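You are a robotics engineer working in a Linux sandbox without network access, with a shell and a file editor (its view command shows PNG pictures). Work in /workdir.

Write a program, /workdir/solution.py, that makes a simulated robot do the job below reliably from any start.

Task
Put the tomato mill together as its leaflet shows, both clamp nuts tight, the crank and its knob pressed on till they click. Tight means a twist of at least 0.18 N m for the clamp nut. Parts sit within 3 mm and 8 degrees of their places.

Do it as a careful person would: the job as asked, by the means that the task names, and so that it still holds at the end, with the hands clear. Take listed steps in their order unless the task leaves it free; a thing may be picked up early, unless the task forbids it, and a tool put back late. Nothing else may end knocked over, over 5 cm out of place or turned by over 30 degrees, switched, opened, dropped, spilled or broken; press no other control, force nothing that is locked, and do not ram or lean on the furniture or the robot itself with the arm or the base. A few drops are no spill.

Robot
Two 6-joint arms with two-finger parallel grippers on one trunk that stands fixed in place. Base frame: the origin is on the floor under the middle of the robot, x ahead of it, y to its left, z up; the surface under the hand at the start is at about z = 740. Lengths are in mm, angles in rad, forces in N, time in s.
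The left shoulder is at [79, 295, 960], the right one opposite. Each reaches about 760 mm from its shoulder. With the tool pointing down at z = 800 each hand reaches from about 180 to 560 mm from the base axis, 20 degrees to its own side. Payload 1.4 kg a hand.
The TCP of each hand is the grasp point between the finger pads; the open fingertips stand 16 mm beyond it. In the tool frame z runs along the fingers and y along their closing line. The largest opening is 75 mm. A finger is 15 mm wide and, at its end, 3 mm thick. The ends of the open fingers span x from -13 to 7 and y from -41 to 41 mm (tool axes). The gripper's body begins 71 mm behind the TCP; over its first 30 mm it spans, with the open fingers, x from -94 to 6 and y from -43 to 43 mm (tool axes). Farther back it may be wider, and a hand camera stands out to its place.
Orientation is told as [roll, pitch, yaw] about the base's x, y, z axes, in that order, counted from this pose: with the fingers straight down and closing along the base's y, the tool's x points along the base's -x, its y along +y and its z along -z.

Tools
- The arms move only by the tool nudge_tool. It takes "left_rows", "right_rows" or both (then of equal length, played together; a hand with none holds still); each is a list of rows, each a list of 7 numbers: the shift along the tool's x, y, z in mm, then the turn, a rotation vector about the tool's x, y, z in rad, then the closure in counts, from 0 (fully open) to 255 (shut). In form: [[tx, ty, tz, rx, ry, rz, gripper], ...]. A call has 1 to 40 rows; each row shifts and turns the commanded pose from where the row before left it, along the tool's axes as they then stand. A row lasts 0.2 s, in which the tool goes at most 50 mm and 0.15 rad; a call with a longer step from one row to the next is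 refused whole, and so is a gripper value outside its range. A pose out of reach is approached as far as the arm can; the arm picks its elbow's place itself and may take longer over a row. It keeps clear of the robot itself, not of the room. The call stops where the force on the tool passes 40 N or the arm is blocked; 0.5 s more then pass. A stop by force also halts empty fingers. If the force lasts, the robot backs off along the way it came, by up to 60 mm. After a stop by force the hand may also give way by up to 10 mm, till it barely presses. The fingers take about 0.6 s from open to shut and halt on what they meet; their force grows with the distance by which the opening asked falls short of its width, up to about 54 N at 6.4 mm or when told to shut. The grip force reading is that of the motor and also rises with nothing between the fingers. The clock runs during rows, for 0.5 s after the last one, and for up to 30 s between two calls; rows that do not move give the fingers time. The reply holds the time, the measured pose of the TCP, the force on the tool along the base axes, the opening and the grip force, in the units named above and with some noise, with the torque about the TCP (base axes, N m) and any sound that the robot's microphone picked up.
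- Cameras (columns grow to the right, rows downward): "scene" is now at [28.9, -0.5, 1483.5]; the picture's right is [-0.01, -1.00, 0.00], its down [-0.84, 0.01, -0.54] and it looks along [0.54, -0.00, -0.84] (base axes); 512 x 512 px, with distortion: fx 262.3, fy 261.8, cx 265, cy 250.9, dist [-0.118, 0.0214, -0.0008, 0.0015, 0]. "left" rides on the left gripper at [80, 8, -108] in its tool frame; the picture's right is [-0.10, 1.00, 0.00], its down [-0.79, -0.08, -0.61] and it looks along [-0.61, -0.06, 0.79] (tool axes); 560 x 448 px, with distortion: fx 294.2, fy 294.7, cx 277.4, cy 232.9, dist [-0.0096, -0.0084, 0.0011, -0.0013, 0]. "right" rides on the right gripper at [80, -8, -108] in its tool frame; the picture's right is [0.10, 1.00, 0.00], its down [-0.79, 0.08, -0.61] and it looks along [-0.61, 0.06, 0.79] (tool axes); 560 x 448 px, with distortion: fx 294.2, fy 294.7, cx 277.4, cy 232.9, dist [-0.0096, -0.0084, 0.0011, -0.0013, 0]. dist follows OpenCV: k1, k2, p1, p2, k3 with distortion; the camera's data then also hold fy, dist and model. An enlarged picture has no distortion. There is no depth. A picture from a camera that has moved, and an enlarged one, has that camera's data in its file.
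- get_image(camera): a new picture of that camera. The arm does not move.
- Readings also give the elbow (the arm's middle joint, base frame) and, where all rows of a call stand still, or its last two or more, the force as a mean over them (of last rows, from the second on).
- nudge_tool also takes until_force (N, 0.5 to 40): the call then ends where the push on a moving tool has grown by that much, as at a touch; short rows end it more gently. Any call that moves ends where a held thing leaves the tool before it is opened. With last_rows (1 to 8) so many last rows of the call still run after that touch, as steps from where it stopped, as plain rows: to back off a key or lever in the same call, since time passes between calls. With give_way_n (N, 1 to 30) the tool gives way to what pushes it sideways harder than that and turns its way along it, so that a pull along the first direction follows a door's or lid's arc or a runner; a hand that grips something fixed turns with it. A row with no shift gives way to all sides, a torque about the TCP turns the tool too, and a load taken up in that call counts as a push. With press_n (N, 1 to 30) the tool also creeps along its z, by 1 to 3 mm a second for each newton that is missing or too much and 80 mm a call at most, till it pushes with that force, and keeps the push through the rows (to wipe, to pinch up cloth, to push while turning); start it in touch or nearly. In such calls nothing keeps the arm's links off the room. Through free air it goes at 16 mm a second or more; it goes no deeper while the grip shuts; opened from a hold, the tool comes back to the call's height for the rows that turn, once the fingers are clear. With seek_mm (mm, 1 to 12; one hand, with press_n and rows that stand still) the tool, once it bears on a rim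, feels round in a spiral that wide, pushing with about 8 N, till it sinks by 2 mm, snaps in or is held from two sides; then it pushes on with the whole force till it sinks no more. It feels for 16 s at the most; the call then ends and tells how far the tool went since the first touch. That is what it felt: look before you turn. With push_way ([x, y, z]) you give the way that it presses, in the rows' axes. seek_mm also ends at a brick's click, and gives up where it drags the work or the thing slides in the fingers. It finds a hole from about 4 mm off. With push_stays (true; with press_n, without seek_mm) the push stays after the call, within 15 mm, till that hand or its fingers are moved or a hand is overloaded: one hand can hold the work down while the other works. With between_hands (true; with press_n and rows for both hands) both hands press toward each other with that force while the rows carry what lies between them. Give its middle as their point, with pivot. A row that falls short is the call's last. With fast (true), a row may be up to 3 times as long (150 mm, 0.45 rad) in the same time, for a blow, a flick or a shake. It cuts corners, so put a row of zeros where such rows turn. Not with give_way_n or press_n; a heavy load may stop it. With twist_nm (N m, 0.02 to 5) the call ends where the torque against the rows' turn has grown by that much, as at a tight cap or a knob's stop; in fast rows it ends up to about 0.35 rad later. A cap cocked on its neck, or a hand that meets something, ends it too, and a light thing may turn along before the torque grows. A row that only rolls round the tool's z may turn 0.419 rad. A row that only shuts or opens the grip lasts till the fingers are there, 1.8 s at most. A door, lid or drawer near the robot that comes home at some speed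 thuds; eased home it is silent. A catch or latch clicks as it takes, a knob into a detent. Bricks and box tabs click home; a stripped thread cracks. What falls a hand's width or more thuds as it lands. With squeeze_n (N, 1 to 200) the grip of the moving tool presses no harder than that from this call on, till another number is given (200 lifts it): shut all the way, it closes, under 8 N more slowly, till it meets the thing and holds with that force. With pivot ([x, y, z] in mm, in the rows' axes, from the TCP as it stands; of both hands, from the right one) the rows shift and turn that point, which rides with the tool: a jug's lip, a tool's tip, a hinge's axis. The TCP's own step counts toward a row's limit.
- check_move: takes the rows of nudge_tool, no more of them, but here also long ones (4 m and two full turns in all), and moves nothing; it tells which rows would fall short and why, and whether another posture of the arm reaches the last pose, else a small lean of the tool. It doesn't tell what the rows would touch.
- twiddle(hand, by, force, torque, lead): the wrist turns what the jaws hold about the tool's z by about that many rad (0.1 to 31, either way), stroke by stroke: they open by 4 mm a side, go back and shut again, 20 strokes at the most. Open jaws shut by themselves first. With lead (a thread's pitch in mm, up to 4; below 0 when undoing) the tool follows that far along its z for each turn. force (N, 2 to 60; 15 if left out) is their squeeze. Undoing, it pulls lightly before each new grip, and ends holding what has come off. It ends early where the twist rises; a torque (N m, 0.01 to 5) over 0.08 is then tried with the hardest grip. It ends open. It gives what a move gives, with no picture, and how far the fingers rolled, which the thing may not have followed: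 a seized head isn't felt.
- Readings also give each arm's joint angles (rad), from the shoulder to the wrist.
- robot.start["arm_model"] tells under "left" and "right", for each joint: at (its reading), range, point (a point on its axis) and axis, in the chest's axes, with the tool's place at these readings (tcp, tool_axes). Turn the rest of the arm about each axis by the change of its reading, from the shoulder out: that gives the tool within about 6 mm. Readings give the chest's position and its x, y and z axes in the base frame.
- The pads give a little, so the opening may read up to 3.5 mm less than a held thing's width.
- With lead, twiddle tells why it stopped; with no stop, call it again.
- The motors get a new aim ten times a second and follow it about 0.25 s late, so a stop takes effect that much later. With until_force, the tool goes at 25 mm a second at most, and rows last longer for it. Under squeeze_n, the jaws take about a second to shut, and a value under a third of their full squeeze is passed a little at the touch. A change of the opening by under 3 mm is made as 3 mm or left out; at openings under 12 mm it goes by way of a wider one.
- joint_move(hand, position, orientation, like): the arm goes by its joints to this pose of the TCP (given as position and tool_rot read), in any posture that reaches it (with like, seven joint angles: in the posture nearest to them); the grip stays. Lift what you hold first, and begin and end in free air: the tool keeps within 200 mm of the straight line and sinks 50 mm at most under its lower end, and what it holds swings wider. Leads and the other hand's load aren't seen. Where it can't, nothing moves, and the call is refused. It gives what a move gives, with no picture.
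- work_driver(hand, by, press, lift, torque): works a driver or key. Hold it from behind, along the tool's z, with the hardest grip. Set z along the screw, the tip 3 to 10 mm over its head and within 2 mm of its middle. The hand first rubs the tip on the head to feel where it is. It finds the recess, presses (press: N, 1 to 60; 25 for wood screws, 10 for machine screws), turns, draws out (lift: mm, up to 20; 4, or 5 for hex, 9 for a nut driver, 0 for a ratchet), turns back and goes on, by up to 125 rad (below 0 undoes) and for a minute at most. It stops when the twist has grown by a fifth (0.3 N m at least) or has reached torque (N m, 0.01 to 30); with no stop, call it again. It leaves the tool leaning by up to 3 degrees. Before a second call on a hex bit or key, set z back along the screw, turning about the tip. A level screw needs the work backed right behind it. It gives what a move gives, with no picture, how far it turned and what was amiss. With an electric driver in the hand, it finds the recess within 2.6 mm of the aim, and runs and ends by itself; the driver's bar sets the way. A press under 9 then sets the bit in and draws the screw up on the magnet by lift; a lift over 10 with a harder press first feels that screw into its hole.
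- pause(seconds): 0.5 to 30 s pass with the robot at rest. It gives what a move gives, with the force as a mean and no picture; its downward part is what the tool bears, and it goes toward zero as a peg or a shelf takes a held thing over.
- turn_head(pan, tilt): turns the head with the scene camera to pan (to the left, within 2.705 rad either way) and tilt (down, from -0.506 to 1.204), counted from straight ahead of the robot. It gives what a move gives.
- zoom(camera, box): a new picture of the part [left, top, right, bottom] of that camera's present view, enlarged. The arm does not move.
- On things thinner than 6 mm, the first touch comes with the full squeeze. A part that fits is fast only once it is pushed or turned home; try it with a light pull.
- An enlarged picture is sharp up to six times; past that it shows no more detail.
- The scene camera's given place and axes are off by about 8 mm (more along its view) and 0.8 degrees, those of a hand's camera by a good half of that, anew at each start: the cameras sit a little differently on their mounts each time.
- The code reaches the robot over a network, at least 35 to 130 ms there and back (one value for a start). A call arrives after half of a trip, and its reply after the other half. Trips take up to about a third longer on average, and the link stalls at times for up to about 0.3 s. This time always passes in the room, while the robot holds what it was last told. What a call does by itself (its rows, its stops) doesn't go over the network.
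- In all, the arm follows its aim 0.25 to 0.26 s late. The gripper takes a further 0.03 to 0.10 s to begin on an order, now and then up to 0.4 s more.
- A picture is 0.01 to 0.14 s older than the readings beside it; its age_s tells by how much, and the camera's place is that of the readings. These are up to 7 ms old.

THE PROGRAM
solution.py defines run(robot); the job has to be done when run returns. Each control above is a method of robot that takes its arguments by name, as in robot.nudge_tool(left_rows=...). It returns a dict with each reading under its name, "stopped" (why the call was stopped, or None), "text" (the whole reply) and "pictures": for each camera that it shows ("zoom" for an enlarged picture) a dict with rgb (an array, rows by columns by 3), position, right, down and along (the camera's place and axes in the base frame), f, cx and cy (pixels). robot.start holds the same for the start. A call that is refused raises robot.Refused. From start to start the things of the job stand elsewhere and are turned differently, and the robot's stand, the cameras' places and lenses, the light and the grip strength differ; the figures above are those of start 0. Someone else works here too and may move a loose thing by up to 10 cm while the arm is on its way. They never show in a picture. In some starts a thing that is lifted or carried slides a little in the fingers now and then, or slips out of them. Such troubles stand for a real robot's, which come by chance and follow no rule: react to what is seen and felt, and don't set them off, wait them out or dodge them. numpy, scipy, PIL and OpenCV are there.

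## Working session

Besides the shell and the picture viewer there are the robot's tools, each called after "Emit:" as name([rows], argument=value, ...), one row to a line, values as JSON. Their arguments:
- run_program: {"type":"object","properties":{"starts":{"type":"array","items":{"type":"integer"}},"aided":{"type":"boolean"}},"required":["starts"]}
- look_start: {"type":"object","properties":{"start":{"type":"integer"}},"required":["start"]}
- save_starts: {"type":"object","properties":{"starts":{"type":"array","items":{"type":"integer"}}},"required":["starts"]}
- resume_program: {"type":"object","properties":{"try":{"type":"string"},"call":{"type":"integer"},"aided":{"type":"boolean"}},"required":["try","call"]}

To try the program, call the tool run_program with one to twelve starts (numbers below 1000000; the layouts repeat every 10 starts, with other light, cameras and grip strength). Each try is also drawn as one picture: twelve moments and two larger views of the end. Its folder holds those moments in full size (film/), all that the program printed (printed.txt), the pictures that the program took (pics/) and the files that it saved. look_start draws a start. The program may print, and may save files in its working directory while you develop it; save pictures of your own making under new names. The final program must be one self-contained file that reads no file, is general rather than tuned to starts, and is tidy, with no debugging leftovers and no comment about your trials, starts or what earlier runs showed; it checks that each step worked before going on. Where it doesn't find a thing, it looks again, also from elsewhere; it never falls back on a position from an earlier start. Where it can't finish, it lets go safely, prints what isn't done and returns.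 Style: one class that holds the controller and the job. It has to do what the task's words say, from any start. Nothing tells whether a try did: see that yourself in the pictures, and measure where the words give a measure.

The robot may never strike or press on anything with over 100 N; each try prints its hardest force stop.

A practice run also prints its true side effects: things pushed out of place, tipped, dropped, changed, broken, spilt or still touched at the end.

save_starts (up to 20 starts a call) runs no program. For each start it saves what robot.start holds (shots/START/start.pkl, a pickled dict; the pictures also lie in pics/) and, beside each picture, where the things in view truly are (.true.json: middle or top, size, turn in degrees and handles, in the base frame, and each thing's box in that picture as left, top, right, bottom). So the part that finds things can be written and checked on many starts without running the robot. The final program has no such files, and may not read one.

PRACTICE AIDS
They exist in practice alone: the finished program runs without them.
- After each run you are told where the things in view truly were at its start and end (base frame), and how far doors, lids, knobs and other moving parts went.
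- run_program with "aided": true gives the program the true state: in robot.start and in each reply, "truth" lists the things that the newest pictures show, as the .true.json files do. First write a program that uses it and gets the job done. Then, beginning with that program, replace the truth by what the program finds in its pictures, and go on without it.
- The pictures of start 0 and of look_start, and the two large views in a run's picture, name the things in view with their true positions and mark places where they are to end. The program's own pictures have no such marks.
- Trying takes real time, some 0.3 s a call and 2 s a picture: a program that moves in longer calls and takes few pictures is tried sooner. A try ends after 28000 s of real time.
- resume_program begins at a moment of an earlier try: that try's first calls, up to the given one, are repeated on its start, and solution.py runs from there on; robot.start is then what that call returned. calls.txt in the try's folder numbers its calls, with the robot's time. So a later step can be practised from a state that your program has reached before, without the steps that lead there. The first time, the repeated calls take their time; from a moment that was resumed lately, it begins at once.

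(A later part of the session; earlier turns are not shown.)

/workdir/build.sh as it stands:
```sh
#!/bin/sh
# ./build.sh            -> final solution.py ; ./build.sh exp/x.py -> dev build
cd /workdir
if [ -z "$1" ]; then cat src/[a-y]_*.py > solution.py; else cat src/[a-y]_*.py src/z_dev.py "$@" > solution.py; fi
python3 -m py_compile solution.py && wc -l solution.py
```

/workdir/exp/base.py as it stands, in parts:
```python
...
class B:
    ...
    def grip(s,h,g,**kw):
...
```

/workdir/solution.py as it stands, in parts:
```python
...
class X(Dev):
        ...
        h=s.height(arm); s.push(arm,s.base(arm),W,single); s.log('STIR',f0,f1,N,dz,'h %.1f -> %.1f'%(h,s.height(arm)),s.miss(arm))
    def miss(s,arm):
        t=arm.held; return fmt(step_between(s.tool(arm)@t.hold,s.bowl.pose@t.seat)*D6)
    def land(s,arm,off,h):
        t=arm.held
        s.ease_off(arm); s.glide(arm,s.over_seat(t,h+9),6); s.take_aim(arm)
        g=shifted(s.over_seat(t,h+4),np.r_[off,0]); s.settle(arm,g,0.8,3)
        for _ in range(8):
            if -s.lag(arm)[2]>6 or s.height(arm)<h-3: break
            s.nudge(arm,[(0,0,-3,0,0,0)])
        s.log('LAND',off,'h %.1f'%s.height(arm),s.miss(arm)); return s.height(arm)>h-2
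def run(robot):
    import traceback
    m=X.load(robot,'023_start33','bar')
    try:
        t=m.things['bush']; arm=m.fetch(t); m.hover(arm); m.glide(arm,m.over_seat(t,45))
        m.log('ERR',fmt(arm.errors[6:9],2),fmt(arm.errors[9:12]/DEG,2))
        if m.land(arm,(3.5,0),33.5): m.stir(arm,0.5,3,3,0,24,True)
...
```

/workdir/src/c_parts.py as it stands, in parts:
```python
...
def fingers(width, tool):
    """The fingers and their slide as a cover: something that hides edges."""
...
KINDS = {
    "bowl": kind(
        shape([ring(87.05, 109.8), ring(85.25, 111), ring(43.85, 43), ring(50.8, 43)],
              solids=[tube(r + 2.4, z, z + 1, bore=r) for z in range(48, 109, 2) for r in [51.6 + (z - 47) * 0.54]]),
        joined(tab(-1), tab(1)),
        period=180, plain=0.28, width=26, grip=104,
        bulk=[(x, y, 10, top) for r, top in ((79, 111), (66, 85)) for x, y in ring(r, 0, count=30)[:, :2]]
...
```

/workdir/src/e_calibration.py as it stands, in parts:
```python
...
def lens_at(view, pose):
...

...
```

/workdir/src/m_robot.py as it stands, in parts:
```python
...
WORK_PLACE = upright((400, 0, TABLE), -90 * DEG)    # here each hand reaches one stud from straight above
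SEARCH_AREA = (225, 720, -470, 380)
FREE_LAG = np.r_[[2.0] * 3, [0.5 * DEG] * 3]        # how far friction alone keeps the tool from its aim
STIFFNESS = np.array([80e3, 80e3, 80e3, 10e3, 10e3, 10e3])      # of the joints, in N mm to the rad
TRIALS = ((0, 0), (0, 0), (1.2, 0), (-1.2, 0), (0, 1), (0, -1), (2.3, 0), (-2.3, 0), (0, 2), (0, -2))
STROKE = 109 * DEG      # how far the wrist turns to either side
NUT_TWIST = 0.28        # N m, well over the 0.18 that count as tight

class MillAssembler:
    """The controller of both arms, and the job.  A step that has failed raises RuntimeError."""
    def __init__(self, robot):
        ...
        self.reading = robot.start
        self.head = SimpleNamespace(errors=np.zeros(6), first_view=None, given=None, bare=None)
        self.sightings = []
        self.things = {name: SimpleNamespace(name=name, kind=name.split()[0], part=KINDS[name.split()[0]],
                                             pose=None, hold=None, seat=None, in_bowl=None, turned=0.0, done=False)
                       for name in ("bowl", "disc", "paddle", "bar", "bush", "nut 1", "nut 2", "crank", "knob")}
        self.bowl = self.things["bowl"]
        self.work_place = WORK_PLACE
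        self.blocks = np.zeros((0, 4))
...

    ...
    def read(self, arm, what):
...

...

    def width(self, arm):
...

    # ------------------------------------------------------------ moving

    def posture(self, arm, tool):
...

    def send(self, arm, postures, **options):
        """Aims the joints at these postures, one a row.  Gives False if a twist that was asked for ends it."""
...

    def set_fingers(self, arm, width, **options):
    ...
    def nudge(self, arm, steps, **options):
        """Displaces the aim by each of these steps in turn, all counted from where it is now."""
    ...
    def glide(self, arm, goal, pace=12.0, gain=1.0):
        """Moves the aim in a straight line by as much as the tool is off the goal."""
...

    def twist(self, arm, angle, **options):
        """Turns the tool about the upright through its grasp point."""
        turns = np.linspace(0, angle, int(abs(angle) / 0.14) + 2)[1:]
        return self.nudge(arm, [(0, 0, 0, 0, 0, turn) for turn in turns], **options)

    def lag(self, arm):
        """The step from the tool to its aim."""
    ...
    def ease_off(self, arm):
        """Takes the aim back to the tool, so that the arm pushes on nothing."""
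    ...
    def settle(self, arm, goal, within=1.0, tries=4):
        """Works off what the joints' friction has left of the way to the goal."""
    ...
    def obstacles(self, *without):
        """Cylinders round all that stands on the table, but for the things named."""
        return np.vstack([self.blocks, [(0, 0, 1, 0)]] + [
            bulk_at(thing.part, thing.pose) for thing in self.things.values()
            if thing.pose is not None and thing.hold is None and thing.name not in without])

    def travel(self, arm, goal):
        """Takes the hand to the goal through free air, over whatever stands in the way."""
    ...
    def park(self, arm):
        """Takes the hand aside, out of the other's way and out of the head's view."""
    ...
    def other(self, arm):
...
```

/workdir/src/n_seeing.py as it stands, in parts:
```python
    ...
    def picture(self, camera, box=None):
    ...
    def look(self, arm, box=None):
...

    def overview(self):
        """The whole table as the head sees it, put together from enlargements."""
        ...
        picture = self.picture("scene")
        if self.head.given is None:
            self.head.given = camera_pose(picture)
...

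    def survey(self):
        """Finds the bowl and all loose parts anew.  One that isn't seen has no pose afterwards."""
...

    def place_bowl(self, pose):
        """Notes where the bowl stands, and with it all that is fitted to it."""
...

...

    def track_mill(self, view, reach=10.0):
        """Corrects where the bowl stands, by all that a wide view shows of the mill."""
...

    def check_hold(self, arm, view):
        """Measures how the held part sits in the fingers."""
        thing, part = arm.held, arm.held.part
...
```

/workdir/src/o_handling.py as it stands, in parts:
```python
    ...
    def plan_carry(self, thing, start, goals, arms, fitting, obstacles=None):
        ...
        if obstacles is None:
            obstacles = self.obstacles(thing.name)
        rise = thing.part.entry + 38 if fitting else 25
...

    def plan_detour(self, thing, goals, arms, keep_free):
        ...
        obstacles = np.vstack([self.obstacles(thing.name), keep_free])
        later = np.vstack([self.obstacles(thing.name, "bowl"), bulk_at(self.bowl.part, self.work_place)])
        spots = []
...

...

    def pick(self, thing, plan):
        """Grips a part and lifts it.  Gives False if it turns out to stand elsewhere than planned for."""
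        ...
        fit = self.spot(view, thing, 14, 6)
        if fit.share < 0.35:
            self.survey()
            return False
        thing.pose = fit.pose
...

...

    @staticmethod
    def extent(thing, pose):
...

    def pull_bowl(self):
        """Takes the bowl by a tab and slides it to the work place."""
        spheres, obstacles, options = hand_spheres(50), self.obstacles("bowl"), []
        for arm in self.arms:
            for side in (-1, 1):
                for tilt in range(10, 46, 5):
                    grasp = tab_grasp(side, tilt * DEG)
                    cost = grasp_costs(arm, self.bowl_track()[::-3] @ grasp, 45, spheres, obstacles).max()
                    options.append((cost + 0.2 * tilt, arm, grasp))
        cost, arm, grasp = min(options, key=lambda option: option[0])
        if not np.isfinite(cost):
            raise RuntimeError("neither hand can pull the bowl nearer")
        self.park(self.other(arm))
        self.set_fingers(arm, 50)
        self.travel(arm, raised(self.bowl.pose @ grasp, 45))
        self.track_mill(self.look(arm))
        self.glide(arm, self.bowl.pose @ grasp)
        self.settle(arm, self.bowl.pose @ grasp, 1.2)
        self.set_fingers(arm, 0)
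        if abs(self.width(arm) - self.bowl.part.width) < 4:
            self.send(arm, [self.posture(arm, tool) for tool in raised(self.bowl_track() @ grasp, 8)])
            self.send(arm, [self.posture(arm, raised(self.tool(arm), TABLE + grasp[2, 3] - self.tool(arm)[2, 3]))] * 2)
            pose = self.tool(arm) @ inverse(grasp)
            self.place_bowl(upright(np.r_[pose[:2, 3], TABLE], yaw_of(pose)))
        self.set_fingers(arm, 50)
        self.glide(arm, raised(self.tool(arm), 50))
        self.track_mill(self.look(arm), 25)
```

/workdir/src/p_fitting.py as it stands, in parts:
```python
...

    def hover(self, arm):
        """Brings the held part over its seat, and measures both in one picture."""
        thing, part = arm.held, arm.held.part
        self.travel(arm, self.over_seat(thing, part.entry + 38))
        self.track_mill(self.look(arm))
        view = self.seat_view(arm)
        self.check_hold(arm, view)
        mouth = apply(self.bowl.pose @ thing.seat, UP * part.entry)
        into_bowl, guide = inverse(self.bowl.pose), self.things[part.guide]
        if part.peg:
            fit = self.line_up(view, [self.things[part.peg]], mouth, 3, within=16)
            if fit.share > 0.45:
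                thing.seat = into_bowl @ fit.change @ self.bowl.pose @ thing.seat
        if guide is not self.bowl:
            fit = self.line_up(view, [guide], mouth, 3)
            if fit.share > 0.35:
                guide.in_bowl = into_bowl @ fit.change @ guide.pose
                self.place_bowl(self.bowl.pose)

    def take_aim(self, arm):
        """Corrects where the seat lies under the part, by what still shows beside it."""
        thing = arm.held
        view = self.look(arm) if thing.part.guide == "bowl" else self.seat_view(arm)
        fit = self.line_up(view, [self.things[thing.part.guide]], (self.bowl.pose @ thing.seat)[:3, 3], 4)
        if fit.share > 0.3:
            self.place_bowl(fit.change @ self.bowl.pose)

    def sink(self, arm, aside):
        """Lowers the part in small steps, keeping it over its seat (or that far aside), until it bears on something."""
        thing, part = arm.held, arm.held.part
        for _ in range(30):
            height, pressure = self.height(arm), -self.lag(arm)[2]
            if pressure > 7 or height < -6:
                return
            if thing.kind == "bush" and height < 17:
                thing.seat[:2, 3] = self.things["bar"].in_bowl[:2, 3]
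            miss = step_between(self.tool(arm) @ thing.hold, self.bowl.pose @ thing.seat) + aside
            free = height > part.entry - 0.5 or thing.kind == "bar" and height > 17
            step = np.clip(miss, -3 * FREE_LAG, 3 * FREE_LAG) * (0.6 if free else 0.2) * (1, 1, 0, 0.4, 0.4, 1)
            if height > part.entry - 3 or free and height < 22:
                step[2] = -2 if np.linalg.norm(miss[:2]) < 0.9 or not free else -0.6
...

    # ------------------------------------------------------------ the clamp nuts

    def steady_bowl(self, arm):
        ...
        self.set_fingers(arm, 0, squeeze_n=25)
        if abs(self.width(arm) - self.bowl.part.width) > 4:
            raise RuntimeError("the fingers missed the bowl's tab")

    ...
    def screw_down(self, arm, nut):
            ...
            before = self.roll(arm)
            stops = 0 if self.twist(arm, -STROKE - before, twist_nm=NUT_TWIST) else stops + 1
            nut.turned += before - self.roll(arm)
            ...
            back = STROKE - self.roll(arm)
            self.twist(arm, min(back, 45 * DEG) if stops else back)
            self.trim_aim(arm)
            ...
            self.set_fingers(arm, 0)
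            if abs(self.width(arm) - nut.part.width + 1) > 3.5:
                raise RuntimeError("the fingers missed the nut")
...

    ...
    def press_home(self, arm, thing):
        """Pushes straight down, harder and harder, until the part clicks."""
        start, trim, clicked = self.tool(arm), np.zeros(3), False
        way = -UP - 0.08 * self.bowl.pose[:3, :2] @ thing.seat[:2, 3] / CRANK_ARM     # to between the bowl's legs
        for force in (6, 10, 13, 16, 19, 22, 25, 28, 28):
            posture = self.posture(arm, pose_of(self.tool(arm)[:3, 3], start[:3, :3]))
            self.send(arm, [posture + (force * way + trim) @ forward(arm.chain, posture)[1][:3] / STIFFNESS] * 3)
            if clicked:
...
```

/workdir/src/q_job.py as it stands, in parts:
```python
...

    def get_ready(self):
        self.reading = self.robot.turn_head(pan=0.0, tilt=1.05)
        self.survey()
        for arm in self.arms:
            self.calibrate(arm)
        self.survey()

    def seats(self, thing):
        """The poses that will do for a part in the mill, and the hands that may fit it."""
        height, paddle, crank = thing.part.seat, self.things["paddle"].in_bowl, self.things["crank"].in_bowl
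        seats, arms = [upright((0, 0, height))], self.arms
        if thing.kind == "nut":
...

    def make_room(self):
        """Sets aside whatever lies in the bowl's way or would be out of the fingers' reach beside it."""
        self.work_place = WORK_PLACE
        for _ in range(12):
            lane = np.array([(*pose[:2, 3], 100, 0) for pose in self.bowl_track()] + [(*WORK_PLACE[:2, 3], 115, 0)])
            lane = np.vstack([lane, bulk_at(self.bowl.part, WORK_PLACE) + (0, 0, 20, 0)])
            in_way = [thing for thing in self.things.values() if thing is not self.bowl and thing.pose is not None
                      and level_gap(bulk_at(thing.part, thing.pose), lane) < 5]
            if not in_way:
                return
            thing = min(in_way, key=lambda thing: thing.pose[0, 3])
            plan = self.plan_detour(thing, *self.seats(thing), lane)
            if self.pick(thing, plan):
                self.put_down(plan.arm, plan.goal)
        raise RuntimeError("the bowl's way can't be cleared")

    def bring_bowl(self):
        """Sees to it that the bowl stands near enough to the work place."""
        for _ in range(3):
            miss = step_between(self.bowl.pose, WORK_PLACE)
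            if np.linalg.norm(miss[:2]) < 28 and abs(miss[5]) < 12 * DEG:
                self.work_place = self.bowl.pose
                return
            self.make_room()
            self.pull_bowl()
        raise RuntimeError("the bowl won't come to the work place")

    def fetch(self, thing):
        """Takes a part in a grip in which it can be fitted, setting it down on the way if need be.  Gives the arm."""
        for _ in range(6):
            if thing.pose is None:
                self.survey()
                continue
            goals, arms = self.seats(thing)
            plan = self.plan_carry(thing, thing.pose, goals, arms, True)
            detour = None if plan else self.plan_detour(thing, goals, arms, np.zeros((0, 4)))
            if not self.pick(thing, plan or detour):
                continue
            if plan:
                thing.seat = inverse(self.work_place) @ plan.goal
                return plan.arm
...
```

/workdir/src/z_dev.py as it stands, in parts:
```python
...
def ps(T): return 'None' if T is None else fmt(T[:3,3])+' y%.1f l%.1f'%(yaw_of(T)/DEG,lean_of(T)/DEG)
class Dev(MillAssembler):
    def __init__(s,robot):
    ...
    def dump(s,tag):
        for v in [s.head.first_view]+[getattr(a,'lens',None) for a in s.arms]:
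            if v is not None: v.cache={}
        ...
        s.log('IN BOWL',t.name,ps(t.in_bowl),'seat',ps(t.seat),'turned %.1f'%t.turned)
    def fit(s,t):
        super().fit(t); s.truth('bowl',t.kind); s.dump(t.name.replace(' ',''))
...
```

```bash
cd /workdir
W=260 tools/l 023_start34 441 452 | sed 's/ Fm \[[^]]*\]//' | grep -v "^ *File\|^ *\~\|^ *self\|^ *super\|^ *try"| head -24;  W=110 tools/l 023_start34 246 268 | sed 's/ Fm \[[^]]*\]//'
```

```text
441 t795 TRUTH bowl [439 9] y-179 t0 z[740 870]; nut [387 105] y159 t0 z[858 873]; nut [390 -89] y-137 t0 z[858 873];
441 t795 STATE nut2 call 441
441 t795 PICK crank left [541.0 206.2 740.0] y95.9 l0.0 tool [540.6 207.4 763.6] y-74.1 l15.0 goal [398.3 8.2 869.1] y-177.6 l0.0 cost 14.6
442 t801 mv20 r [248.1 -448.3 999.7] y-29.6 l1.1 lag [1.9 -1.7 0.3] F [0.4 -1.1 0.4] w 49.7 
443 t802 grip l [395.4 102.2 917.6] y-83.2 l0.8 lag [0.0 -0.1 3.2] F [-0.6 0.7 0.0] w 41.6 
444 t804 mv10 l [542.1 210.1 828.6] y-73.1 l15.0 lag [-1.5 -2.7 -4.4] F [-0.2 -0.4 0.7] w 41.6 
445 t804 learn (38, 0.04, '[-0.26 0.05 -0.23 0.04 0.09 0.08]')
445 t804 fit crank [542.6 206.4 740.0] y95.5 l0.0 share 0.60 n178
446 t807 mv4 l [541.5 209.5 788.8] y-74.1 l15.1 lag [-0.8 -3.9 -0.7] F [-4.8 0.8 -0.1] w 41.6 
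447 t808 mv3 l [542.2 206.8 765.6] y-74.4 l14.9 lag [-0.8 -3.2 -1.2] F [1.3 -0.2 0.0] w 41.6 
448 t809 mv1 l [541.7 207.4 763.3] y-74.5 l15.0 lag [-0.3 -3.1 -0.7] F [0.4 0.3 -0.5] w 41.6 
449 t810 grip l [542.6 207.1 762.9] y-74.8 l15.1 lag [-1.2 -2.8 -0.3] F [1.2 -0.4 0.6] w 18.5 
450 t811 mv4 l [538.2 207.4 778.7] y-74.6 l14.7 lag [3.3 -3.1 8.9] F [5.1 -0.5 -2.6] w 18.5 
451 t814 mv19 l [514.9 174.1 895.0] y-60.9 l12.0 lag [0.0 0.0 0.0] F [-0.7 0.5 -0.7] w 0.0 {'stopped': 'stopped in row 7 (left hand): the held thing left the tool; the commanded pose is now the measured one', 'heard': 'thud', 'stopped in row 7 (left hand
451 t814 Traceback (most recent call last):
 raise RuntimeError(f"the {arm.name} hand was {stop}")
RuntimeError: the left hand was stopped in row 7 (left hand): the held thing left the tool; the commanded pose is now the measured one

452 t814 TRUTH bowl [439 9] y-179 t0 z[740 870]; disc [389 9] y159 t0 z[783 806]; paddle [389 9] y-178 t0 z[786 883]; bar [388 8] y91 t0 z[853 858]; bush [388 9] y37 t0 z[850 867]; nut [387 105] y159 t0 z[858 873]; nut [390 -89] y-137 t0 z[858 873]; crank [520
452 t814 STATE end call 452
246 t354 mv1 r [403.7 -90.6 883.5] y32.6 l0.5 lag [-0.0 -0.8 -3.5] F [2.3 0.4 2.0] w 26.6 
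247 t355 grip l [250.9 449.6 999.9] y30.1 l0.2 lag [-1.0 0.5 0.1] F [0.5 -0.1 0.4] w 50.0 
248 t360 mv20 l [394.8 145.3 901.9] y-87.2 l35.0 lag [-0.7 -1.6 -2.2] F [-0.1 0.4 0.8] w 50.0 
249 t361 mv4 l [396.0 116.5 863.0] y-87.6 l35.5 lag [-1.6 -0.1 -2.2] F [0.8 0.3 0.5] w 50.0 
250 t362 mv1 l [394.8 117.3 861.2] y-87.5 l35.0 lag [-1.0 0.4 -0.5] F [-2.9 1.1 -1.1] w 50.0 
251 t363 mv1 l [395.2 118.1 862.0] y-87.2 l35.0 lag [-1.0 0.2 0.2] F [-1.3 -0.3 0.8] w 50.0 
252 t365 grip l [395.7 118.1 862.2] y-87.9 l34.6 lag [-1.6 0.3 -0.0] F [2.0 -0.5 1.2] w 27.6
253 t369 mv14 r [404.7 -89.3 883.4] y-77.5 l0.4 lag [-1.0 -2.1 -3.4] F [3.3 2.2 4.2] w 26.6 
254 t370 mv1 r [405.2 -89.8 883.7] y-77.6 l0.4 lag [-0.4 0.4 -0.2] F [1.7 1.2 0.5] w 26.6 
255 t371 grip r [404.5 -89.1 883.3] y-77.6 l0.3 lag [0.2 -0.2 0.1] F [0.8 0.2 0.6] w 41.6 
256 t377 mv28 r [404.7 -88.2 881.9] y140.3 l0.5 lag [0.0 -1.1 1.5] F [0.4 1.2 0.4] w 41.6 
257 t378 mv1 r [403.4 -89.8 884.6] y140.3 l0.4 lag [0.1 -1.0 2.4] F [-0.1 -0.5 0.3] w 41.6 
258 t379 mv1 r [402.5 -90.2 884.8] y140.5 l0.5 lag [0.8 -0.7 3.7] F [0.3 -0.2 -0.7] w 41.6 
259 t380 grip r [403.6 -90.0 886.3] y140.6 l0.3 lag [-0.2 -1.0 2.2] F [1.0 -0.3 -0.5] w 26.6 
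260 t387 mv28 r [404.5 -90.6 885.4] y-77.1 l0.5 lag [-1.1 -0.3 3.0] F [4.3 3.0 0.3] w 26.6 
261 t387 mv1 r [404.9 -91.1 884.9] y-77.3 l0.4 lag [-0.4 0.5 0.5] F [-0.9 0.0 0.2] w 26.6 
262 t388 grip r [404.6 -91.3 884.6] y-77.2 l0.5 lag [-0.1 0.6 0.8] F [1.1 0.5 -0.1] w 41.6 
263 t395 mv28 r [403.9 -89.9 883.3] y140.1 l0.3 lag [0.6 -0.8 2.1] F [1.5 1.5 0.6] w 41.6 
264 t396 mv1 r [403.8 -90.4 886.0] y140.2 l0.2 lag [0.0 -0.3 1.5] F [2.9 1.5 0.4] w 41.6 
265 t397 grip r [403.4 -90.7 885.9] y140.3 l0.2 lag [0.4 -0.1 1.6] F [1.0 -0.2 0.1] w 26.9
266 t403 mv28 r [405.2 -91.0 884.9] y-76.7 l0.3 lag [-1.3 0.2 2.6] F [0.8 -0.1 1.8] w 26.9 
267 t404 mv1 r [405.7 -91.5 884.9] y-76.6 l0.1 lag [-0.5 0.5 -0.0] F [-0.6 0.1 -0.8] w 26.9 
268 t405 grip r [405.3 -91.1 884.9] y-76.5 l0.3 lag [-0.1 0.2 0.0] F [-0.8 -0.7 0.1] w 41.6grep: warning: stray \ before ~
```

```bash
cd /workdir && cp -r src tmp/src_023 && python3 - <<'EOF'
import re
def sub(f,a,b,n=1):
    s=open(f).read(); assert s.count(a)>=1,(f,a); open(f,'w').write(s.replace(a,b) if n==0 else s.replace(a,b,n))
def between(f,a,b,new):
    s=open(f).read(); i=s.index(a); j=s.index(b,i) if b else len(s); open(f,'w').write(s[:i]+new+s[j:])
open('tools/ed.py','w').write('''def sub(f,a,b,n=1):
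    f='/workdir/src/'+f if '/' not in f else f
    s=open(f).read(); assert s.count(a)>=1,(f,a); open(f,'w').write(s.replace(a,b) if n==0 else s.replace(a,b,n))
def between(f,a,b,new):
    f='/workdir/src/'+f if '/' not in f else f
    s=open(f).read(); i=s.index(a); j=s.index(b,i) if b else len(s); open(f,'w').write(s[:i]+new+s[j:])
''')
M='src/m_robot.py'
between(M,'TRIALS = ','STROKE','')
sub(M,'''        self.things = {name: SimpleNamespace(name=name, kind=name.split()[0], part=KINDS[name.split()[0]],
                                             pose=None, hold=None, seat=None, in_bowl=None, turned=0.0, done=False)''',
'''        # A thing's pose and origin (where it was picked up) are in the world, its hold is in the tool's frame,
        # and its seat and in_bowl (where it has been put) are in the bowl's frame.
        self.things = {name: SimpleNamespace(name=name, kind=name.split()[0], part=KINDS[name.split()[0]], pose=None,
                                             origin=None, hold=None, seat=None, in_bowl=None,
                                             turned=0.0, fast=False, done=False)''')
sub(M,'''    # ------------------------------------------------------------ moving
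''','''    def grips(self, arm, thing):
        return abs(self.width(arm) - thing.part.width + 1) < 4

    # ------------------------------------------------------------ moving
''')
sub(M,'''    def send(self''','''    def pushing(self, arm, tool, force):
        """The posture to aim at so that the tool, held up at this pose, pushes with this force."""
        posture = self.posture(arm, tool)
        return posture + np.asarray(force) @ forward(arm.chain, posture)[1][:3] / STIFFNESS

    def send(self''')
sub(M,'''    def twist(self, arm, angle, **options):
        """Turns the tool about the upright through its grasp point."""
        turns = np.linspace(0, angle, int(abs(angle) / 0.14) + 2)[1:]
''','''    def lift(self, arm, height):
        self.glide(arm, drawn_in(arm, raised(self.tool(arm), height)), 8)

    def twist(self, arm, angle, **options):
        """Turns the tool about the upright through its grasp point."""
        turns = np.linspace(0, angle, int(abs(angle) / (0.28 if options.get("fast") else 0.14)) + 2)[1:]
''')

N='src/n_seeing.py'
between(N,'    def overview(self):','    def survey','''    def head_view(self, points):
        """An enlarged view of these points from the head."""
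        lens = lens_at(self.head.lens, displaced(self.head.lens.pose, self.head.errors))
        view = make_view(self.picture("scene", box_around(lens, points, self.head.lens.clear.shape)), lens.pose)
        view.fingers = [fingers(self.width(arm), self.tool(arm)) for arm in self.arms]
        return view

    def overview(self):
        """The whole table as the head sees it, put together from enlargements."""
        for arm in self.arms:
            self.park(arm)
        return mosaic([self.head_view([(x + dx, y + dy, TABLE) for dx in (-150, 150) for dy in (-165, 165)])
                       for x in (350, 620) for y in (290, 0, -290)])

''')
sub(N,'head.given','head.lens.pose',0); sub('src/e_calibration.py','head.given','head.lens.pose',0)
sub(M,'given=None, bare','lens=None, bare')
between(N,'    def track_mill','    def check_hold','''    def track_mill(self, view, reach=10.0, turn=5):
        """Corrects where the bowl stands, by all that a wide view shows of the mill."""
        self.place_bowl(raised(self.bowl.pose, TABLE - self.bowl.pose[2, 3]))
        fit = self.line_up(view, self.mill(), self.bowl.pose[:3, 3], reach, turn, 1.0)
        if fit.share < 0.3:
            raise RuntimeError("the bowl isn't where it was")
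        self.place_bowl(fit.change @ self.bowl.pose)

''')

O='src/o_handling.py'
between(O,'    def pick(self','    @staticmethod','''    def grip(self, thing, plan):
        """Takes hold of a part where it stands."""
        arm, part, expected = plan.arm, thing.part, thing.pose
        self.park(self.other(arm))
        self.set_fingers(arm, part.width + GAPE)
        self.travel(arm, drawn_in(arm, raised(plan.pick, part.height - part.grip + 40)))
        view = self.look(arm)
        self.learn(arm, view)
        fit = self.spot(view, thing, 14, 6)
        if fit.share < 0.35:
            raise RuntimeError(f"the {thing.kind} isn't where it was")
        thing.pose = fit.pose
        grasp = thing.pose @ inverse(expected) @ plan.pick
        self.glide(arm, raised(grasp, part.height - part.grip + 6))
        self.glide(arm, raised(grasp, 1.5), 8)
        self.settle(arm, grasp)
        self.set_fingers(arm, 0)
        if not self.grips(arm, thing):
            raise RuntimeError(f"the fingers missed the {thing.kind}")
        thing.hold = inverse(self.tool(arm)) @ thing.pose
        thing.hold[1, 3] = 0
        arm.held = thing

    def pick(self, thing, plan):
        self.grip(thing, plan)
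        thing.origin = thing.pose
        self.lift(plan.arm, 25)

    def put_down(self, arm, goal):
        thing = arm.held
        self.travel(arm, raised(goal @ inverse(thing.hold), 22))
        self.check_hold(arm, self.close_up(arm, self.extent(thing, self.tool(arm) @ thing.hold)))
        tool = goal @ inverse(thing.hold)
        self.glide(arm, raised(tool, 3), 8)
        self.glide(arm, raised(tool, -3), 3)
        self.let_go(arm)
        thing.pose = upright(np.r_[thing.pose[:2, 3], goal[2, 3]], yaw_of(thing.pose))

    def let_go(self, arm):
        """Eases off, opens the fingers and draws them up clear of the part."""
        thing, tool = arm.held, self.tool(arm)
        self.ease_off(arm)
        self.set_fingers(arm, thing.part.width + 14)
        thing.pose, thing.hold, arm.held = tool @ thing.hold, None, None
        self.glide(arm, raised(tool, thing.part.height - thing.part.grip + 15))

    def free_hand(self, arm):
        """Leaves the hand empty and clear after a step that has failed."""
        thing = arm.held
        if thing and self.width(arm) < 4:
            thing.pose = thing.hold = thing.in_bowl = arm.held = None
        if arm.held and thing.in_bowl is not None:
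            self.let_go(arm)
        elif arm.held:
            self.ease_off(arm)
            self.lift(arm, 50)
            self.put_down(arm, thing.origin)
        elif not arm.parked:
            self.ease_off(arm)
            self.set_fingers(arm, min(self.width(arm) + 18, 50), squeeze_n=200)
            self.lift(arm, 45)

''')
between(O,'    def pull_bowl',None,'''    def pull_bowl(self):
        """Takes the bowl by a tab and slides it to the work place, or as far that way as one hand can."""
        track, spheres, obstacles, options = self.bowl_track(), hand_spheres(50), self.obstacles(*self.mill()), []
        for arm in self.arms:
            for side in (-1, 1):
                for tilt in range(10, 46, 5):
                    grasp = tab_grasp(side, tilt * DEG)
                    costs = grasp_costs(arm, track @ grasp, 45, spheres, obstacles)
                    count = np.isinf(np.r_[costs, np.inf]).argmax()
                    options.append((count, -costs[:count].max(initial=0) - 0.2 * tilt, arm, grasp))
        count, _, arm, grasp = max(options, key=lambda option: option[:2])
        if count < 2:
            raise RuntimeError("neither hand can pull the bowl nearer")
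        self.park(self.other(arm))
        self.set_fingers(arm, 50)
        self.travel(arm, raised(self.bowl.pose @ grasp, 45))
        self.track_mill(self.look(arm))
        self.glide(arm, self.bowl.pose @ grasp)
        self.settle(arm, self.bowl.pose @ grasp, 1.2)
        self.set_fingers(arm, 0)
        if not self.grips(arm, self.bowl):
            raise RuntimeError("the fingers missed the bowl's tab")
        self.send(arm, [self.posture(arm, tool) for tool in raised(track[1:count] @ grasp, 8)])
        self.send(arm, [self.posture(arm, raised(self.tool(arm), TABLE + grasp[2, 3] - self.tool(arm)[2, 3]))] * 2)
        pose = self.tool(arm) @ inverse(grasp)
        self.place_bowl(upright(np.r_[pose[:2, 3], TABLE], yaw_of(pose)))
        self.set_fingers(arm, 50)
        self.lift(arm, 50)
        self.track_mill(self.look(arm), 25, 12)
''')
sub(O,'self.obstacles(thing.name)','self.obstacles(thing)',0); sub(O,'self.obstacles(thing.name, "bowl")','self.obstacles(thing, self.bowl)')
sub(M,'''but for the things named."""
        return np.vstack([self.blocks, [(0, 0, 1, 0)]] + [
            bulk_at(thing.part, thing.pose) for thing in self.things.values()
            if thing.pose is not None and thing.hold is None and thing.name not in without])''',
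'''but for these things."""
        return np.vstack([self.blocks, [(0, 0, 1, 0)]] + [
            bulk_at(thing.part, thing.pose) for thing in self.things.values()
            if thing.pose is not None and thing.hold is None and all(thing is not other for other in without)])''')

P='src/p_fitting.py'
between(P,'    def hover(self','    # ------------------------------------------------------------ the clamp','''    def hover(self, arm):
        """Brings the held part over its seat, and measures both in one picture."""
        thing, part = arm.held, arm.held.part
        self.travel(arm, self.over_seat(thing, part.entry + 38))
        wide = self.look(arm)
        if thing.kind == "bar":     # it hides both studs from the hand, so the head tells how the bowl is turned
            self.track_mill(self.head_view(self.extent(self.bowl, self.bowl.pose)))
        self.track_mill(wide, turn=0 if thing.kind == "bar" else 5)
        view = self.seat_view(arm)
        if not self.check_hold(arm, view):
            raise RuntimeError(f"the {thing.kind} doesn't sit in the fingers as it should")
        mouth = apply(self.bowl.pose @ thing.seat, UP * part.entry)
        into_bowl, guide = inverse(self.bowl.pose), self.things[part.guide]
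        if part.peg:
            fit = self.line_up(view, [self.things[part.peg]], mouth, 3, within=16)
            if fit.share > 0.45:
                thing.seat = into_bowl @ fit.change @ self.bowl.pose @ thing.seat
        if guide is not self.bowl:
            fit = self.line_up(view, [guide], mouth, 3)
            if fit.share > 0.35:
                guide.in_bowl = into_bowl @ fit.change @ guide.pose
                self.place_bowl(self.bowl.pose)

    def take_aim(self, arm):
        """Corrects where the seat lies under the part, by what still shows beside it."""
        thing = arm.held
        view = self.look(arm) if thing.part.guide == "bowl" else self.seat_view(arm)
        fit = self.line_up(view, [self.things[thing.part.guide]], (self.bowl.pose @ thing.seat)[:3, 3], 4)
        if fit.share > 0.3:
            self.place_bowl(fit.change @ self.bowl.pose)

    def sink(self, arm):
        """Lowers the part in small steps, keeping it over its seat, until it bears on something."""
        thing, part = arm.held, arm.held.part
        for _ in range(30):
            height, pressure = self.height(arm), -self.lag(arm)[2]
            if pressure > 7 or height < -6:
                return
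            if thing.kind == "bush" and height < 17:
                thing.seat[:2, 3] = self.things["bar"].in_bowl[:2, 3]
            miss = step_between(self.tool(arm) @ thing.hold, self.bowl.pose @ thing.seat)
            free = height > part.entry - 0.5 or thing.kind == "bar" and height > 17
            step = np.clip(miss, -3 * FREE_LAG, 3 * FREE_LAG) * (0.6 if free else 0.4) * (1, 1, 0, 0.4, 0.4, 1)
            if height > part.entry - 3 or free and height < 22:
                step[2] = -2 if np.linalg.norm(miss[:2]) < 0.9 or not free else -0.6
            else:
                step[2] = -min(5, 9 - pressure)
            self.nudge(arm, [step])

    def stir(self, arm):
        """Leans the part lightly on what it has caught on and pushes it round a spiral.  Tells if it has dropped."""
        thing, caught = arm.held, self.height(arm)
        base, turn = self.over_seat(thing, caught), (0.8 if thing.kind == "bar" else 5) * DEG
        for laps in (0, 2, 4):
            self.send(arm, [self.pushing(arm, displaced(base, np.r_[0, 0, 0, 0, 0, force * turn * np.sin(1.5 * angle)]),
                                         (force * np.cos(angle), force * np.sin(angle), -3))
                            for angle in (laps * 8 + np.arange(16)) * 45 * DEG for force in [0.4 + 0.04 * angle]]
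                      + [self.pushing(arm, base, (0, 0, -3))])
            if self.height(arm) < caught - 2:
                break
        dropped = self.height(arm) < caught - 2
        self.send(arm, [self.posture(arm, self.over_seat(thing, self.height(arm) - 3))])
        return dropped

    def lower(self, arm):
        """Works the held part down as far as it slides by itself.  Tells if that is far enough."""
        thing = arm.held
        for _ in range(5):
            self.sink(arm)
            if self.height(arm) < thing.part.loose + 3:
                return self.height(arm) > -6
            if not self.stir(arm):
                self.send(arm, [self.posture(arm, self.over_seat(thing, self.height(arm) + rise)) for rise in (4, 9)])
                self.take_aim(arm)
        return False

    def set_in(self, arm):
        """Brings the held part onto its seat; where it catches, draws it out and measures anew."""
        thing = arm.held
        for _ in range(2):
            self.hover(arm)
            self.glide(arm, self.over_seat(thing, thing.part.entry + 11))
            self.glide(arm, self.over_seat(thing, thing.part.entry + 4), 6)
            self.take_aim(arm)
            if self.lower(arm):
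                return
            self.glide(arm, self.over_seat(thing, thing.part.entry + 20), 6)
        raise RuntimeError(f"the {thing.kind} won't go down to its seat")

    def note_in_bowl(self, thing, pose):
        thing.in_bowl = inverse(self.bowl.pose) @ pose
        self.place_bowl(self.bowl.pose)

    def inspect(self, arm, thing):
        """Makes sure that a part which has been let go shows in its seat."""
        self.note_in_bowl(thing, upright((self.bowl.pose @ thing.seat)[:3, 3], yaw_of(thing.pose)))
        self.lift(arm, 15)
        view = self.look(arm)
        self.track_mill(view)
        fit = self.spot(view, thing, 6, 9)
        if fit.share < 0.3 or np.linalg.norm(fit.pose[:2, 3] - thing.pose[:2, 3]) > (8 if thing.kind == "knob" else 3.5):
            thing.pose = thing.in_bowl = None
            raise RuntimeError(f"the {thing.kind} doesn't show in its seat")
        self.note_in_bowl(thing, fit.pose)

''')
sub(P,'abs(self.width(arm) - self.bowl.part.width) > 4','not self.grips(arm, self.bowl)')
sub(P,'abs(self.width(arm) - nut.part.width + 1) > 3.5','not self.grips(arm, nut)')
sub(P,'''            posture = self.posture(arm, pose_of(self.tool(arm)[:3, 3], start[:3, :3]))
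            self.send(arm, [posture + (force * way + trim) @ forward(arm.chain, posture)[1][:3] / STIFFNESS] * 3)''',
'''            self.send(arm, [self.pushing(arm, pose_of(self.tool(arm)[:3, 3], start[:3, :3]), force * way + trim)] * 3)''')
sub(P,'self.twist(arm, -STROKE - before, twist_nm=NUT_TWIST)','self.twist(arm, -STROKE - before, twist_nm=NUT_TWIST, fast=3 < nut.turned < 28)')
sub(P,'self.twist(arm, min(back, 45 * DEG) if stops else back)','self.twist(arm, min(back, 45 * DEG) if stops else back, fast=True)')
sub(N,'''        if fit.share < 0.35:
            raise RuntimeError(f"the {thing.kind} doesn't sit in the fingers as it should")
        thing.hold, thing.pose = fit.pose, view.tool @ fit.pose''','''        if fit.share > 0.35:
            thing.hold, thing.pose = fit.pose, view.tool @ fit.pose
        return fit.share > 0.35''')
sub(N,'"""Measures how the held part sits in the fingers."""','"""Measures how the held part sits in the fingers.  Tells if it shows there."""')
sub('src/c_parts.py','plain=0.28, width=26','plain=0.28, width=27')
EOF
grep -n "dims\|nut" src/c_parts.py | head
```

```text
95:    "nut": kind(
```

```bash
cd /workdir && python3 - <<'EOF'
import sys; sys.path.insert(0,'tools')
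from ed import *
N='n_seeing.py'
between(N,'    def survey(self','    def place_bowl','''    def identify(self, view, area):
        """Gives poses to those of the missing things that the view shows within the area."""
        found = [(score, name, pose) for name in sorted({thing.kind for thing in self.missing()})
                 for height in ((TABLE + BAR_REST, TABLE) if name == "bar" else (TABLE,))
                 for score, pose in find(view, name, area, height) if score > KINDS[name].plain]
        for _, name, pose in sorted(found, key=lambda entry: -entry[0]):
            taken = any(np.linalg.norm(thing.pose[:2, 3] - pose[:2, 3]) < 23
                        for thing in self.things.values() if thing.pose is not None and thing.in_bowl is None)
            waiting = [thing for thing in self.missing() if thing.kind == name]
            if waiting and not taken:
                waiting[0].pose = pose

    def missing(self):
        return [thing for thing in self.things.values() if thing.pose is None]

    def survey(self):
        """Finds the bowl and all loose parts anew.  One that isn't seen has no pose afterwards."""
        view = self.overview()
        if self.head.first_view is None:
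            self.head.first_view = view
        self.head.bare = cv2.distanceTransform(table_grain(view)[1].astype(np.uint8), cv2.DIST_L2, 3)
        for thing in self.things.values():
            if thing.in_bowl is None:
                thing.pose = None
        self.identify(view, SEARCH_AREA)
        if self.bowl.pose is None:
            raise RuntimeError("the bowl isn't to be seen")
        self.place_bowl(with_handle_left(view, self.bowl.pose))
        bar = self.things["bar"]
        if bar.pose is not None and bar.origin is None:
            self.blocks = np.c_[apply(bar.pose, [(-50, 0, 0), (50, 0, 0)])[:, :2], [(21, TABLE + BAR_REST)] * 2]

    def search_table(self):
        """Looks over the table with the hands' cameras for the parts that the head doesn't see."""
        for x, y, yaw in ((440, 190, -65), (310, 200, -90), (430, 280, -5), (290, 400, -70)):
            for arm in self.arms:
                if self.missing():
                    self.park(self.other(arm))
                    self.set_fingers(arm, 75)
                    axes = tool_axes(yaw * arm.side * DEG)
                    self.travel(arm, drawn_in(arm, pose_of((x, y * arm.side, 940), axes)))
                    u, v, _ = (x, y * arm.side, 0) - 170 * axes[:, 0]
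                    view = self.close_up(arm, ring(130, TABLE)[:, :3] + (u, v, 0))
                    self.identify(view, (u - 135, u + 135, v - 135, v + 135))

    def search_seat(self, thing):
        """Looks whether a part that was on its way into the mill is in its seat, or has caught above it."""
        seat, part = self.bowl.pose @ thing.seat, thing.part
        arm = self.arms[int(seat[1, 3] < 0)]
        self.park(self.other(arm))
        self.set_fingers(arm, 75)
        self.travel(arm, drawn_in(arm, pose_of((*seat[:2, 3], TABLE + 200), tool_axes(-60 * DEG * arm.side, 10 * DEG))))
        view = self.look(arm)
        self.track_mill(view)
        pose, score = max((best_match(view, part.form, raised(self.bowl.pose @ thing.seat, height), 3,
                                      turns_within(part, 12), self.covers(view, thing))
                           for height in np.arange(0, part.entry + 1, 2)), key=lambda match: match[1])
        if score > 0.8 * part.plain:
            self.note_in_bowl(thing, pose)

''')
Q='q_job.py'
between(Q,'    def get_ready','    def seats','''    def get_ready(self):
        self.reading = self.robot.turn_head(pan=0.0, tilt=1.05)
        picture = self.picture("scene")
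        self.head.lens = make_view(picture, camera_pose(picture))
        self.survey()
        for arm in self.arms:
            self.calibrate(arm)
        self.survey()
        self.search_table()

''')
between(Q,'    def make_room',None,'''    def make_room(self):
        """Sets aside a part that lies in the bowl's way, or out of the fingers' reach beside it.  Tells if any did."""
        self.work_place, track = WORK_PLACE, self.bowl_track()
        lane = np.vstack([[(*pose[:2, 3], 100, 0) for pose in track], (*WORK_PLACE[:2, 3], 115, 0),
                          bulk_at(self.bowl.part, WORK_PLACE) + (0, 0, 20, 0)])
        with_handle = np.vstack([lane] + [(*apply(pose, (0, 150, 0))[:2], 45, 0) for pose in track])
        loose = [thing for thing in self.parts if thing.pose is not None and thing.in_bowl is None]
        for thing in sorted(loose, key=lambda thing: thing.pose[0, 3]):
            swept = with_handle if thing.kind == "paddle" else lane
            if level_gap(bulk_at(thing.part, thing.pose), swept) < 5:
                plan = self.plan_detour(thing, *self.seats(thing), swept)
                self.pick(thing, plan)
                self.put_down(plan.arm, plan.goal)
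                return True
        return False

    def bring_bowl(self):
        """Sees to it that the bowl stands near enough to the work place."""
        looked = True
        for _ in range(20):
            miss = step_between(self.bowl.pose, WORK_PLACE)
            if np.linalg.norm(miss[:2]) < 22 and abs(miss[5]) < 9 * DEG:
                self.work_place = self.bowl.pose
                return
            if self.make_room():
                looked = False
            elif looked:
                self.pull_bowl()
            else:
                self.survey()
                looked = True
        raise RuntimeError("the bowl won't come to the work place")

    def fetch(self, thing):
        """Takes a part in a grip in which it can be fitted, setting it down on the way if need be.  Gives the arm."""
        for _ in range(3):
            goals, arms = self.seats(thing)
            plan = self.plan_carry(thing, thing.pose, goals, arms, True)
            if plan:
                self.pick(thing, plan)
                thing.seat = inverse(self.work_place) @ plan.goal
                return plan.arm
            plan = self.plan_detour(thing, goals, arms, np.zeros((0, 4)))
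            self.pick(thing, plan)
            self.put_down(plan.arm, plan.goal)
        raise RuntimeError(f"there is no grip in which to fit the {thing.kind}")

    def take_up_again(self, thing):
        """Grips a part that was left half fitted, and sees that it is down on its seat.  Gives the arm."""
        plan = self.plan_carry(thing, thing.pose, [thing.pose], self.arms, True, bulk_at(self.bowl.part, self.bowl.pose))
        if not plan:
            raise RuntimeError(f"the {thing.kind} is out of reach")
        self.grip(thing, plan)
        thing.seat = upright(thing.seat[:3, 3], yaw_of(thing.seat if thing.kind == "bar" else inverse(self.bowl.pose) @ thing.pose))
        if not thing.turned and not self.lower(plan.arm):
            thing.in_bowl = None
            raise RuntimeError(f"the {thing.kind} won't go down to its seat")
        return plan.arm

    def fit(self, thing):
        """One step of the leaflet."""
        if thing.pose is None and thing.seat is not None:
            self.search_seat(thing)
        if thing.pose is None:
            self.search_table()
        if thing.pose is None:
            raise RuntimeError(f"the {thing.kind} isn't to be found")
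        self.bring_bowl()
        if thing.in_bowl is None:
            arm = self.fetch(thing)
            self.set_in(arm)
            self.note_in_bowl(thing, self.tool(arm) @ thing.hold)
        else:
            arm = self.take_up_again(thing)
        if thing.kind == "nut":
            self.screw_down(arm, thing)
        elif thing.part.loose:
            self.press_home(arm, thing)
        self.let_go(arm)
        self.inspect(arm, thing)
        thing.done = True

    def recover(self):
        """Empties both hands and takes them out of the way."""
        for arm in sorted(self.arms, key=lambda arm: arm.held is None):
            self.free_hand(arm)
        for arm in self.arms:
            self.park(arm)

    def persist(self, step, *arguments):
        """Carries out a step; where it fails, clears the hands, looks afresh and tries again.  Tells if it worked."""
        for attempt in range(ATTEMPTS):
            try:
                if attempt:
                    self.recover()
                    self.survey()
                step(*arguments)
                return True
            except (RuntimeError, self.robot.Refused) as trouble:
                print(f"Trouble: {trouble}.")
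        return False

    def assemble(self):
        if self.persist(self.get_ready):
            for thing in self.parts:
                if not self.persist(self.fit, thing):
                    break
        self.persist(self.recover)
        undone = [thing.name for thing in self.parts if not thing.done]
        print(f"Not fitted: {', '.join(undone)}." if undone else "The tomato mill is assembled.")


def run(robot):
    MillAssembler(robot).assemble()
''')
M='m_robot.py'
sub(M,'''        self.bowl = self.things["bowl"]
''','''        self.bowl, *self.parts = self.things.values()
''')
sub(M,'NUT_TWIST = ','ATTEMPTS = 6            # for each step\nNUT_TWIST = ')
sub(M,'fast=False','clicked=False')
P='p_fitting.py'
between(P,'        start, trim, clicked =',None,'''        start, trim, heard = self.tool(arm), np.zeros(3), False
        way = -UP - 0.08 * self.bowl.pose[:3, :2] @ thing.seat[:2, 3] / CRANK_ARM     # to between the bowl's legs
        for force in (6, 10, 13, 16, 19, 22, 25, 28, 28):
            self.send(arm, [self.pushing(arm, pose_of(self.tool(arm)[:3, 3], start[:3, :3]), force * way + trim)] * 3)
            if heard:
                break
            heard = any(word in str(self.reading.get("heard")) for word in ("snap", "click"))
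            thing.clicked |= heard
            trim += 0.3 * (force * way + self.read(arm, "mean force"))
        self.ease_off(arm)
        if not thing.clicked:
            raise RuntimeError(f"the {thing.kind} doesn't click home")
''')
Z='z_dev.py'
between(Z,'    def sink(s','    def fit(s','''    def miss(s,arm):
        t=arm.held; return 'miss '+fmt(step_between(s.tool(arm)@t.hold,s.bowl.pose@t.seat)*D6)
    def sink(s,arm):
        super().sink(arm); s.log('  SUNK',arm.held.name,'height %.1f'%s.height(arm),s.miss(arm))
    def stir(s,arm):
        n=s.robot.n; r=super().stir(arm); s.log('  STIR',s.robot.n-n-1,r,'height %.1f'%s.height(arm)); return r
    def inspect(s,arm,t):
        super().inspect(arm,t)
        s.log('IN BOWL',t.name,ps(t.in_bowl),'seat',ps(t.seat),'turned %.1f'%t.turned)
    def head_view(s,p):
        v=super().head_view(p); v.call=s.robot.n; v.tool=None; return v
    def pull_bowl(s):
        s.log('PULL from',ps(s.bowl.pose)); super().pull_bowl(); s.log('PULL to',ps(s.bowl.pose))
    def recover(s):
        s.truth(); s.dump('rec%d'%s.robot.n); super().recover()
''')
sub(Z,"class Dev(","_print=print\ndef print(*a,**k):\n    if 'file' not in k: Dev.me.log('TROUBLE' if 'Trouble' in a[0] else 'SAYS',*a); a=[str(x)[:90] for x in a]\n    _print(*a,**k)\nclass Dev(")
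sub(Z,"for v in [s.head.first_view]","for v in [s.head.first_view,s.head.lens]")
sub('/workdir/tools/s','PICK|SUNK|WIGGLE','PICK|PULL|SAYS|SUNK|STIR'); sub('/workdir/tools/s','WIG\\|','STIR\\|PULL\\|')
EOF
cat > exp/quick.py <<'EOF'
class Quick(Dev):
    def screw_down(s,arm,nut):
        nut.turned=max(nut.turned,0.1); s.twist(arm,-1.0); nut.seat=raised(nut.seat,6)
def run(robot):
    import traceback
    m=Quick(robot)
    try: m.assemble()
    except Exception: m.log(traceback.format_exc()); print('EXC',traceback.format_exc()[-90:])
    m.truth(); m.dump('end')
EOF
cat > exp/r.py <<'EOF'
def run(robot):
    import traceback
    m=Dev.load(robot,'023_start33','bar')
    try:
        m.parts=list(m.things.values())[1:]
        for t in m.things.values(): t.origin=None; t.clicked=False
        p=m.picture('scene'); m.head.lens=make_view(p,m.head.given)
        t=m.things['bush']; arm=m.fetch(t); m.set_in(arm)
        for off in ((2,0),(0,2),(-2,0),(0,-2),(3,3)):
            m.glide(arm,m.over_seat(t,16),6); m.take_aim(arm); m.place_bowl(shifted(m.bowl.pose,np.r_[off,0])); m.settle(arm,m.over_seat(t,14)); m.log('SAYS',off,m.lower(arm))
        m.truth('bowl','bush','bar','paddle')
        m.glide(arm,m.over_seat(t,20),6); m.let_go(arm); t.pose=None
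        m.recover(); m.survey(); m.fit(t)
        m.things['knob'].pose=None; m.things['crank'].pose=None; m.things['nut 1'].pose=None; m.search_table(); m.log('SAYS',*[f'{t.name} {ps(t.pose)};' for t in m.things.values()])
    except Exception: m.log(traceback.format_exc()); print('EXC')
EOF
./build.sh exp/r.py
```

```text
1817 solution.py
```

Emit:
resume_program(try="023_start33", call=200, aided=true)

```text
start 33: the program ran to its end; ended at 381 s after 60 calls; force stops 0; side effects: mill bush is still touched; picture: runs/025_start33/film.png
truly, at the start (base frame, mm): tomato mill bowl middle [582.0, 24.0, 805.0], turned -90.0 degrees; sieve disc middle [356.0, -114.0, 751.0], turned -100.0 degrees; mill paddle middle [651.0, -195.0, 789.0], turned 110.0 degrees; bridge bar middle [456.0, -231.0, 754.0], turned -6.0 degrees; bearing bush middle [392.0, 41.0, 748.0], turned 104.0 degrees; clamp nut middle [420.0, -17.0, 747.0], turned 80.0 degrees; clamp nut middle [503.0, 220.0, 747.0], turned -34.0 degrees; mill crank middle [579.0, 225.0, 753.0], turned -80.0 degrees; crank knob middle [410.0, 213.0, 760.0], turned 64.0 degrees; wooden rest middle [456.0, -231.0, 746.0], turned -6.0 degrees; mozzarella slice middle [510.0, 392.0, 754.0], turned 90.0 degrees; mozzarella slice middle [507.0, 328.0, 754.0], turned -90.0 degrees; tomato half middle [576.0, 392.0, 756.0], turned 127.0 degrees
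truly, at the end (base frame, mm): tomato mill bowl middle [450.0, 11.0, 805.0], turned -177.0 degrees; sieve disc middle [399.0, 9.0, 794.0], turned -98.0 degrees; mill paddle middle [399.0, 9.0, 834.0], turned -178.0 degrees; bridge bar middle [399.0, 8.0, 855.0], turned 93.0 degrees; bearing bush middle [399.0, 9.0, 867.0], turned 135.0 degrees; clamp nut middle [261.0, -157.0, 747.0], turned 10.0 degrees; clamp nut middle [503.0, 220.0, 747.0], turned -34.0 degrees; mill crank middle [579.0, 225.0, 753.0], turned -80.0 degrees; crank knob middle [410.0, 213.0, 760.0], turned 64.0 degrees; wooden rest middle [456.0, -231.0, 746.0], turned -6.0 degrees; mozzarella slice middle [507.0, 328.0, 754.0], turned -90.0 degrees; mozzarella slice middle [510.0, 392.0, 754.0], turned 90.0 degrees; sausage slice middle [573.0, 328.0, 754.0], turned -53.0 degrees; tomato half middle [576.0, 392.0, 756.0], turned 127.0 degrees; sausage slice middle [639.0, 328.0, 754.0], turned -16.0 degrees; prep board middle [607.0, 360.0, 744.0], turned -90.0 degrees
EXC
```

```bash
cd /workdir && W=420 tools/s 025; tail -n 12 runs/025*/log.txt | cut -c1-200
```

```text
== 025_start33

1 PICK bush right [279 159 740] y50 c 6.0 | 31 SUNK bush 7.7 | 33 STIR 1 True 2.7 | 34 SUNK bush 2.6 | 43 SUNK bush 7.7 | 46 STIR 2 True 3.1 | 47 SUNK bush 2.4 | 47 t364 r130 SAYS (2, 0) True | 57 SUNK bush 7.6 |  m.glide(arm,m.over_seat(t,16),6); m.take_aim(arm); m.place_bowl(shifted(m.bowl.pose,np.r_[off,0])); m.settle(arm,m.over_seat(t,14)); m.log(SAYS,off,m.lower(arm)) |  n=s.robot.n; r=super().stir(arm); s.log( STIR,s.robot.n-n-1,r,%.1f%s.height(arm)); return r | 59 t381 r167 SAYS EXC | 
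    self.reading = self.robot.nudge_tool(**{f"{arm.name}_rows": rows}, **options)
                   ~~~~~~~~~~~~~~~~~~~~~^^^^^^^^^^^^^^^^^^^^^^^^^^^^^^^^^^^^^^^^^
  File "solution.py", line 1722, in call
    rep=getattr(s.r,name)(**kw); s.n+=1; s.put(name,kw,rep); s.last=rep; return rep
           ~~~~~~~~~~~~^^
Refused: row 12 steps farther than a row can; nothing moved

59 t381 r167 SAYS EXC
```

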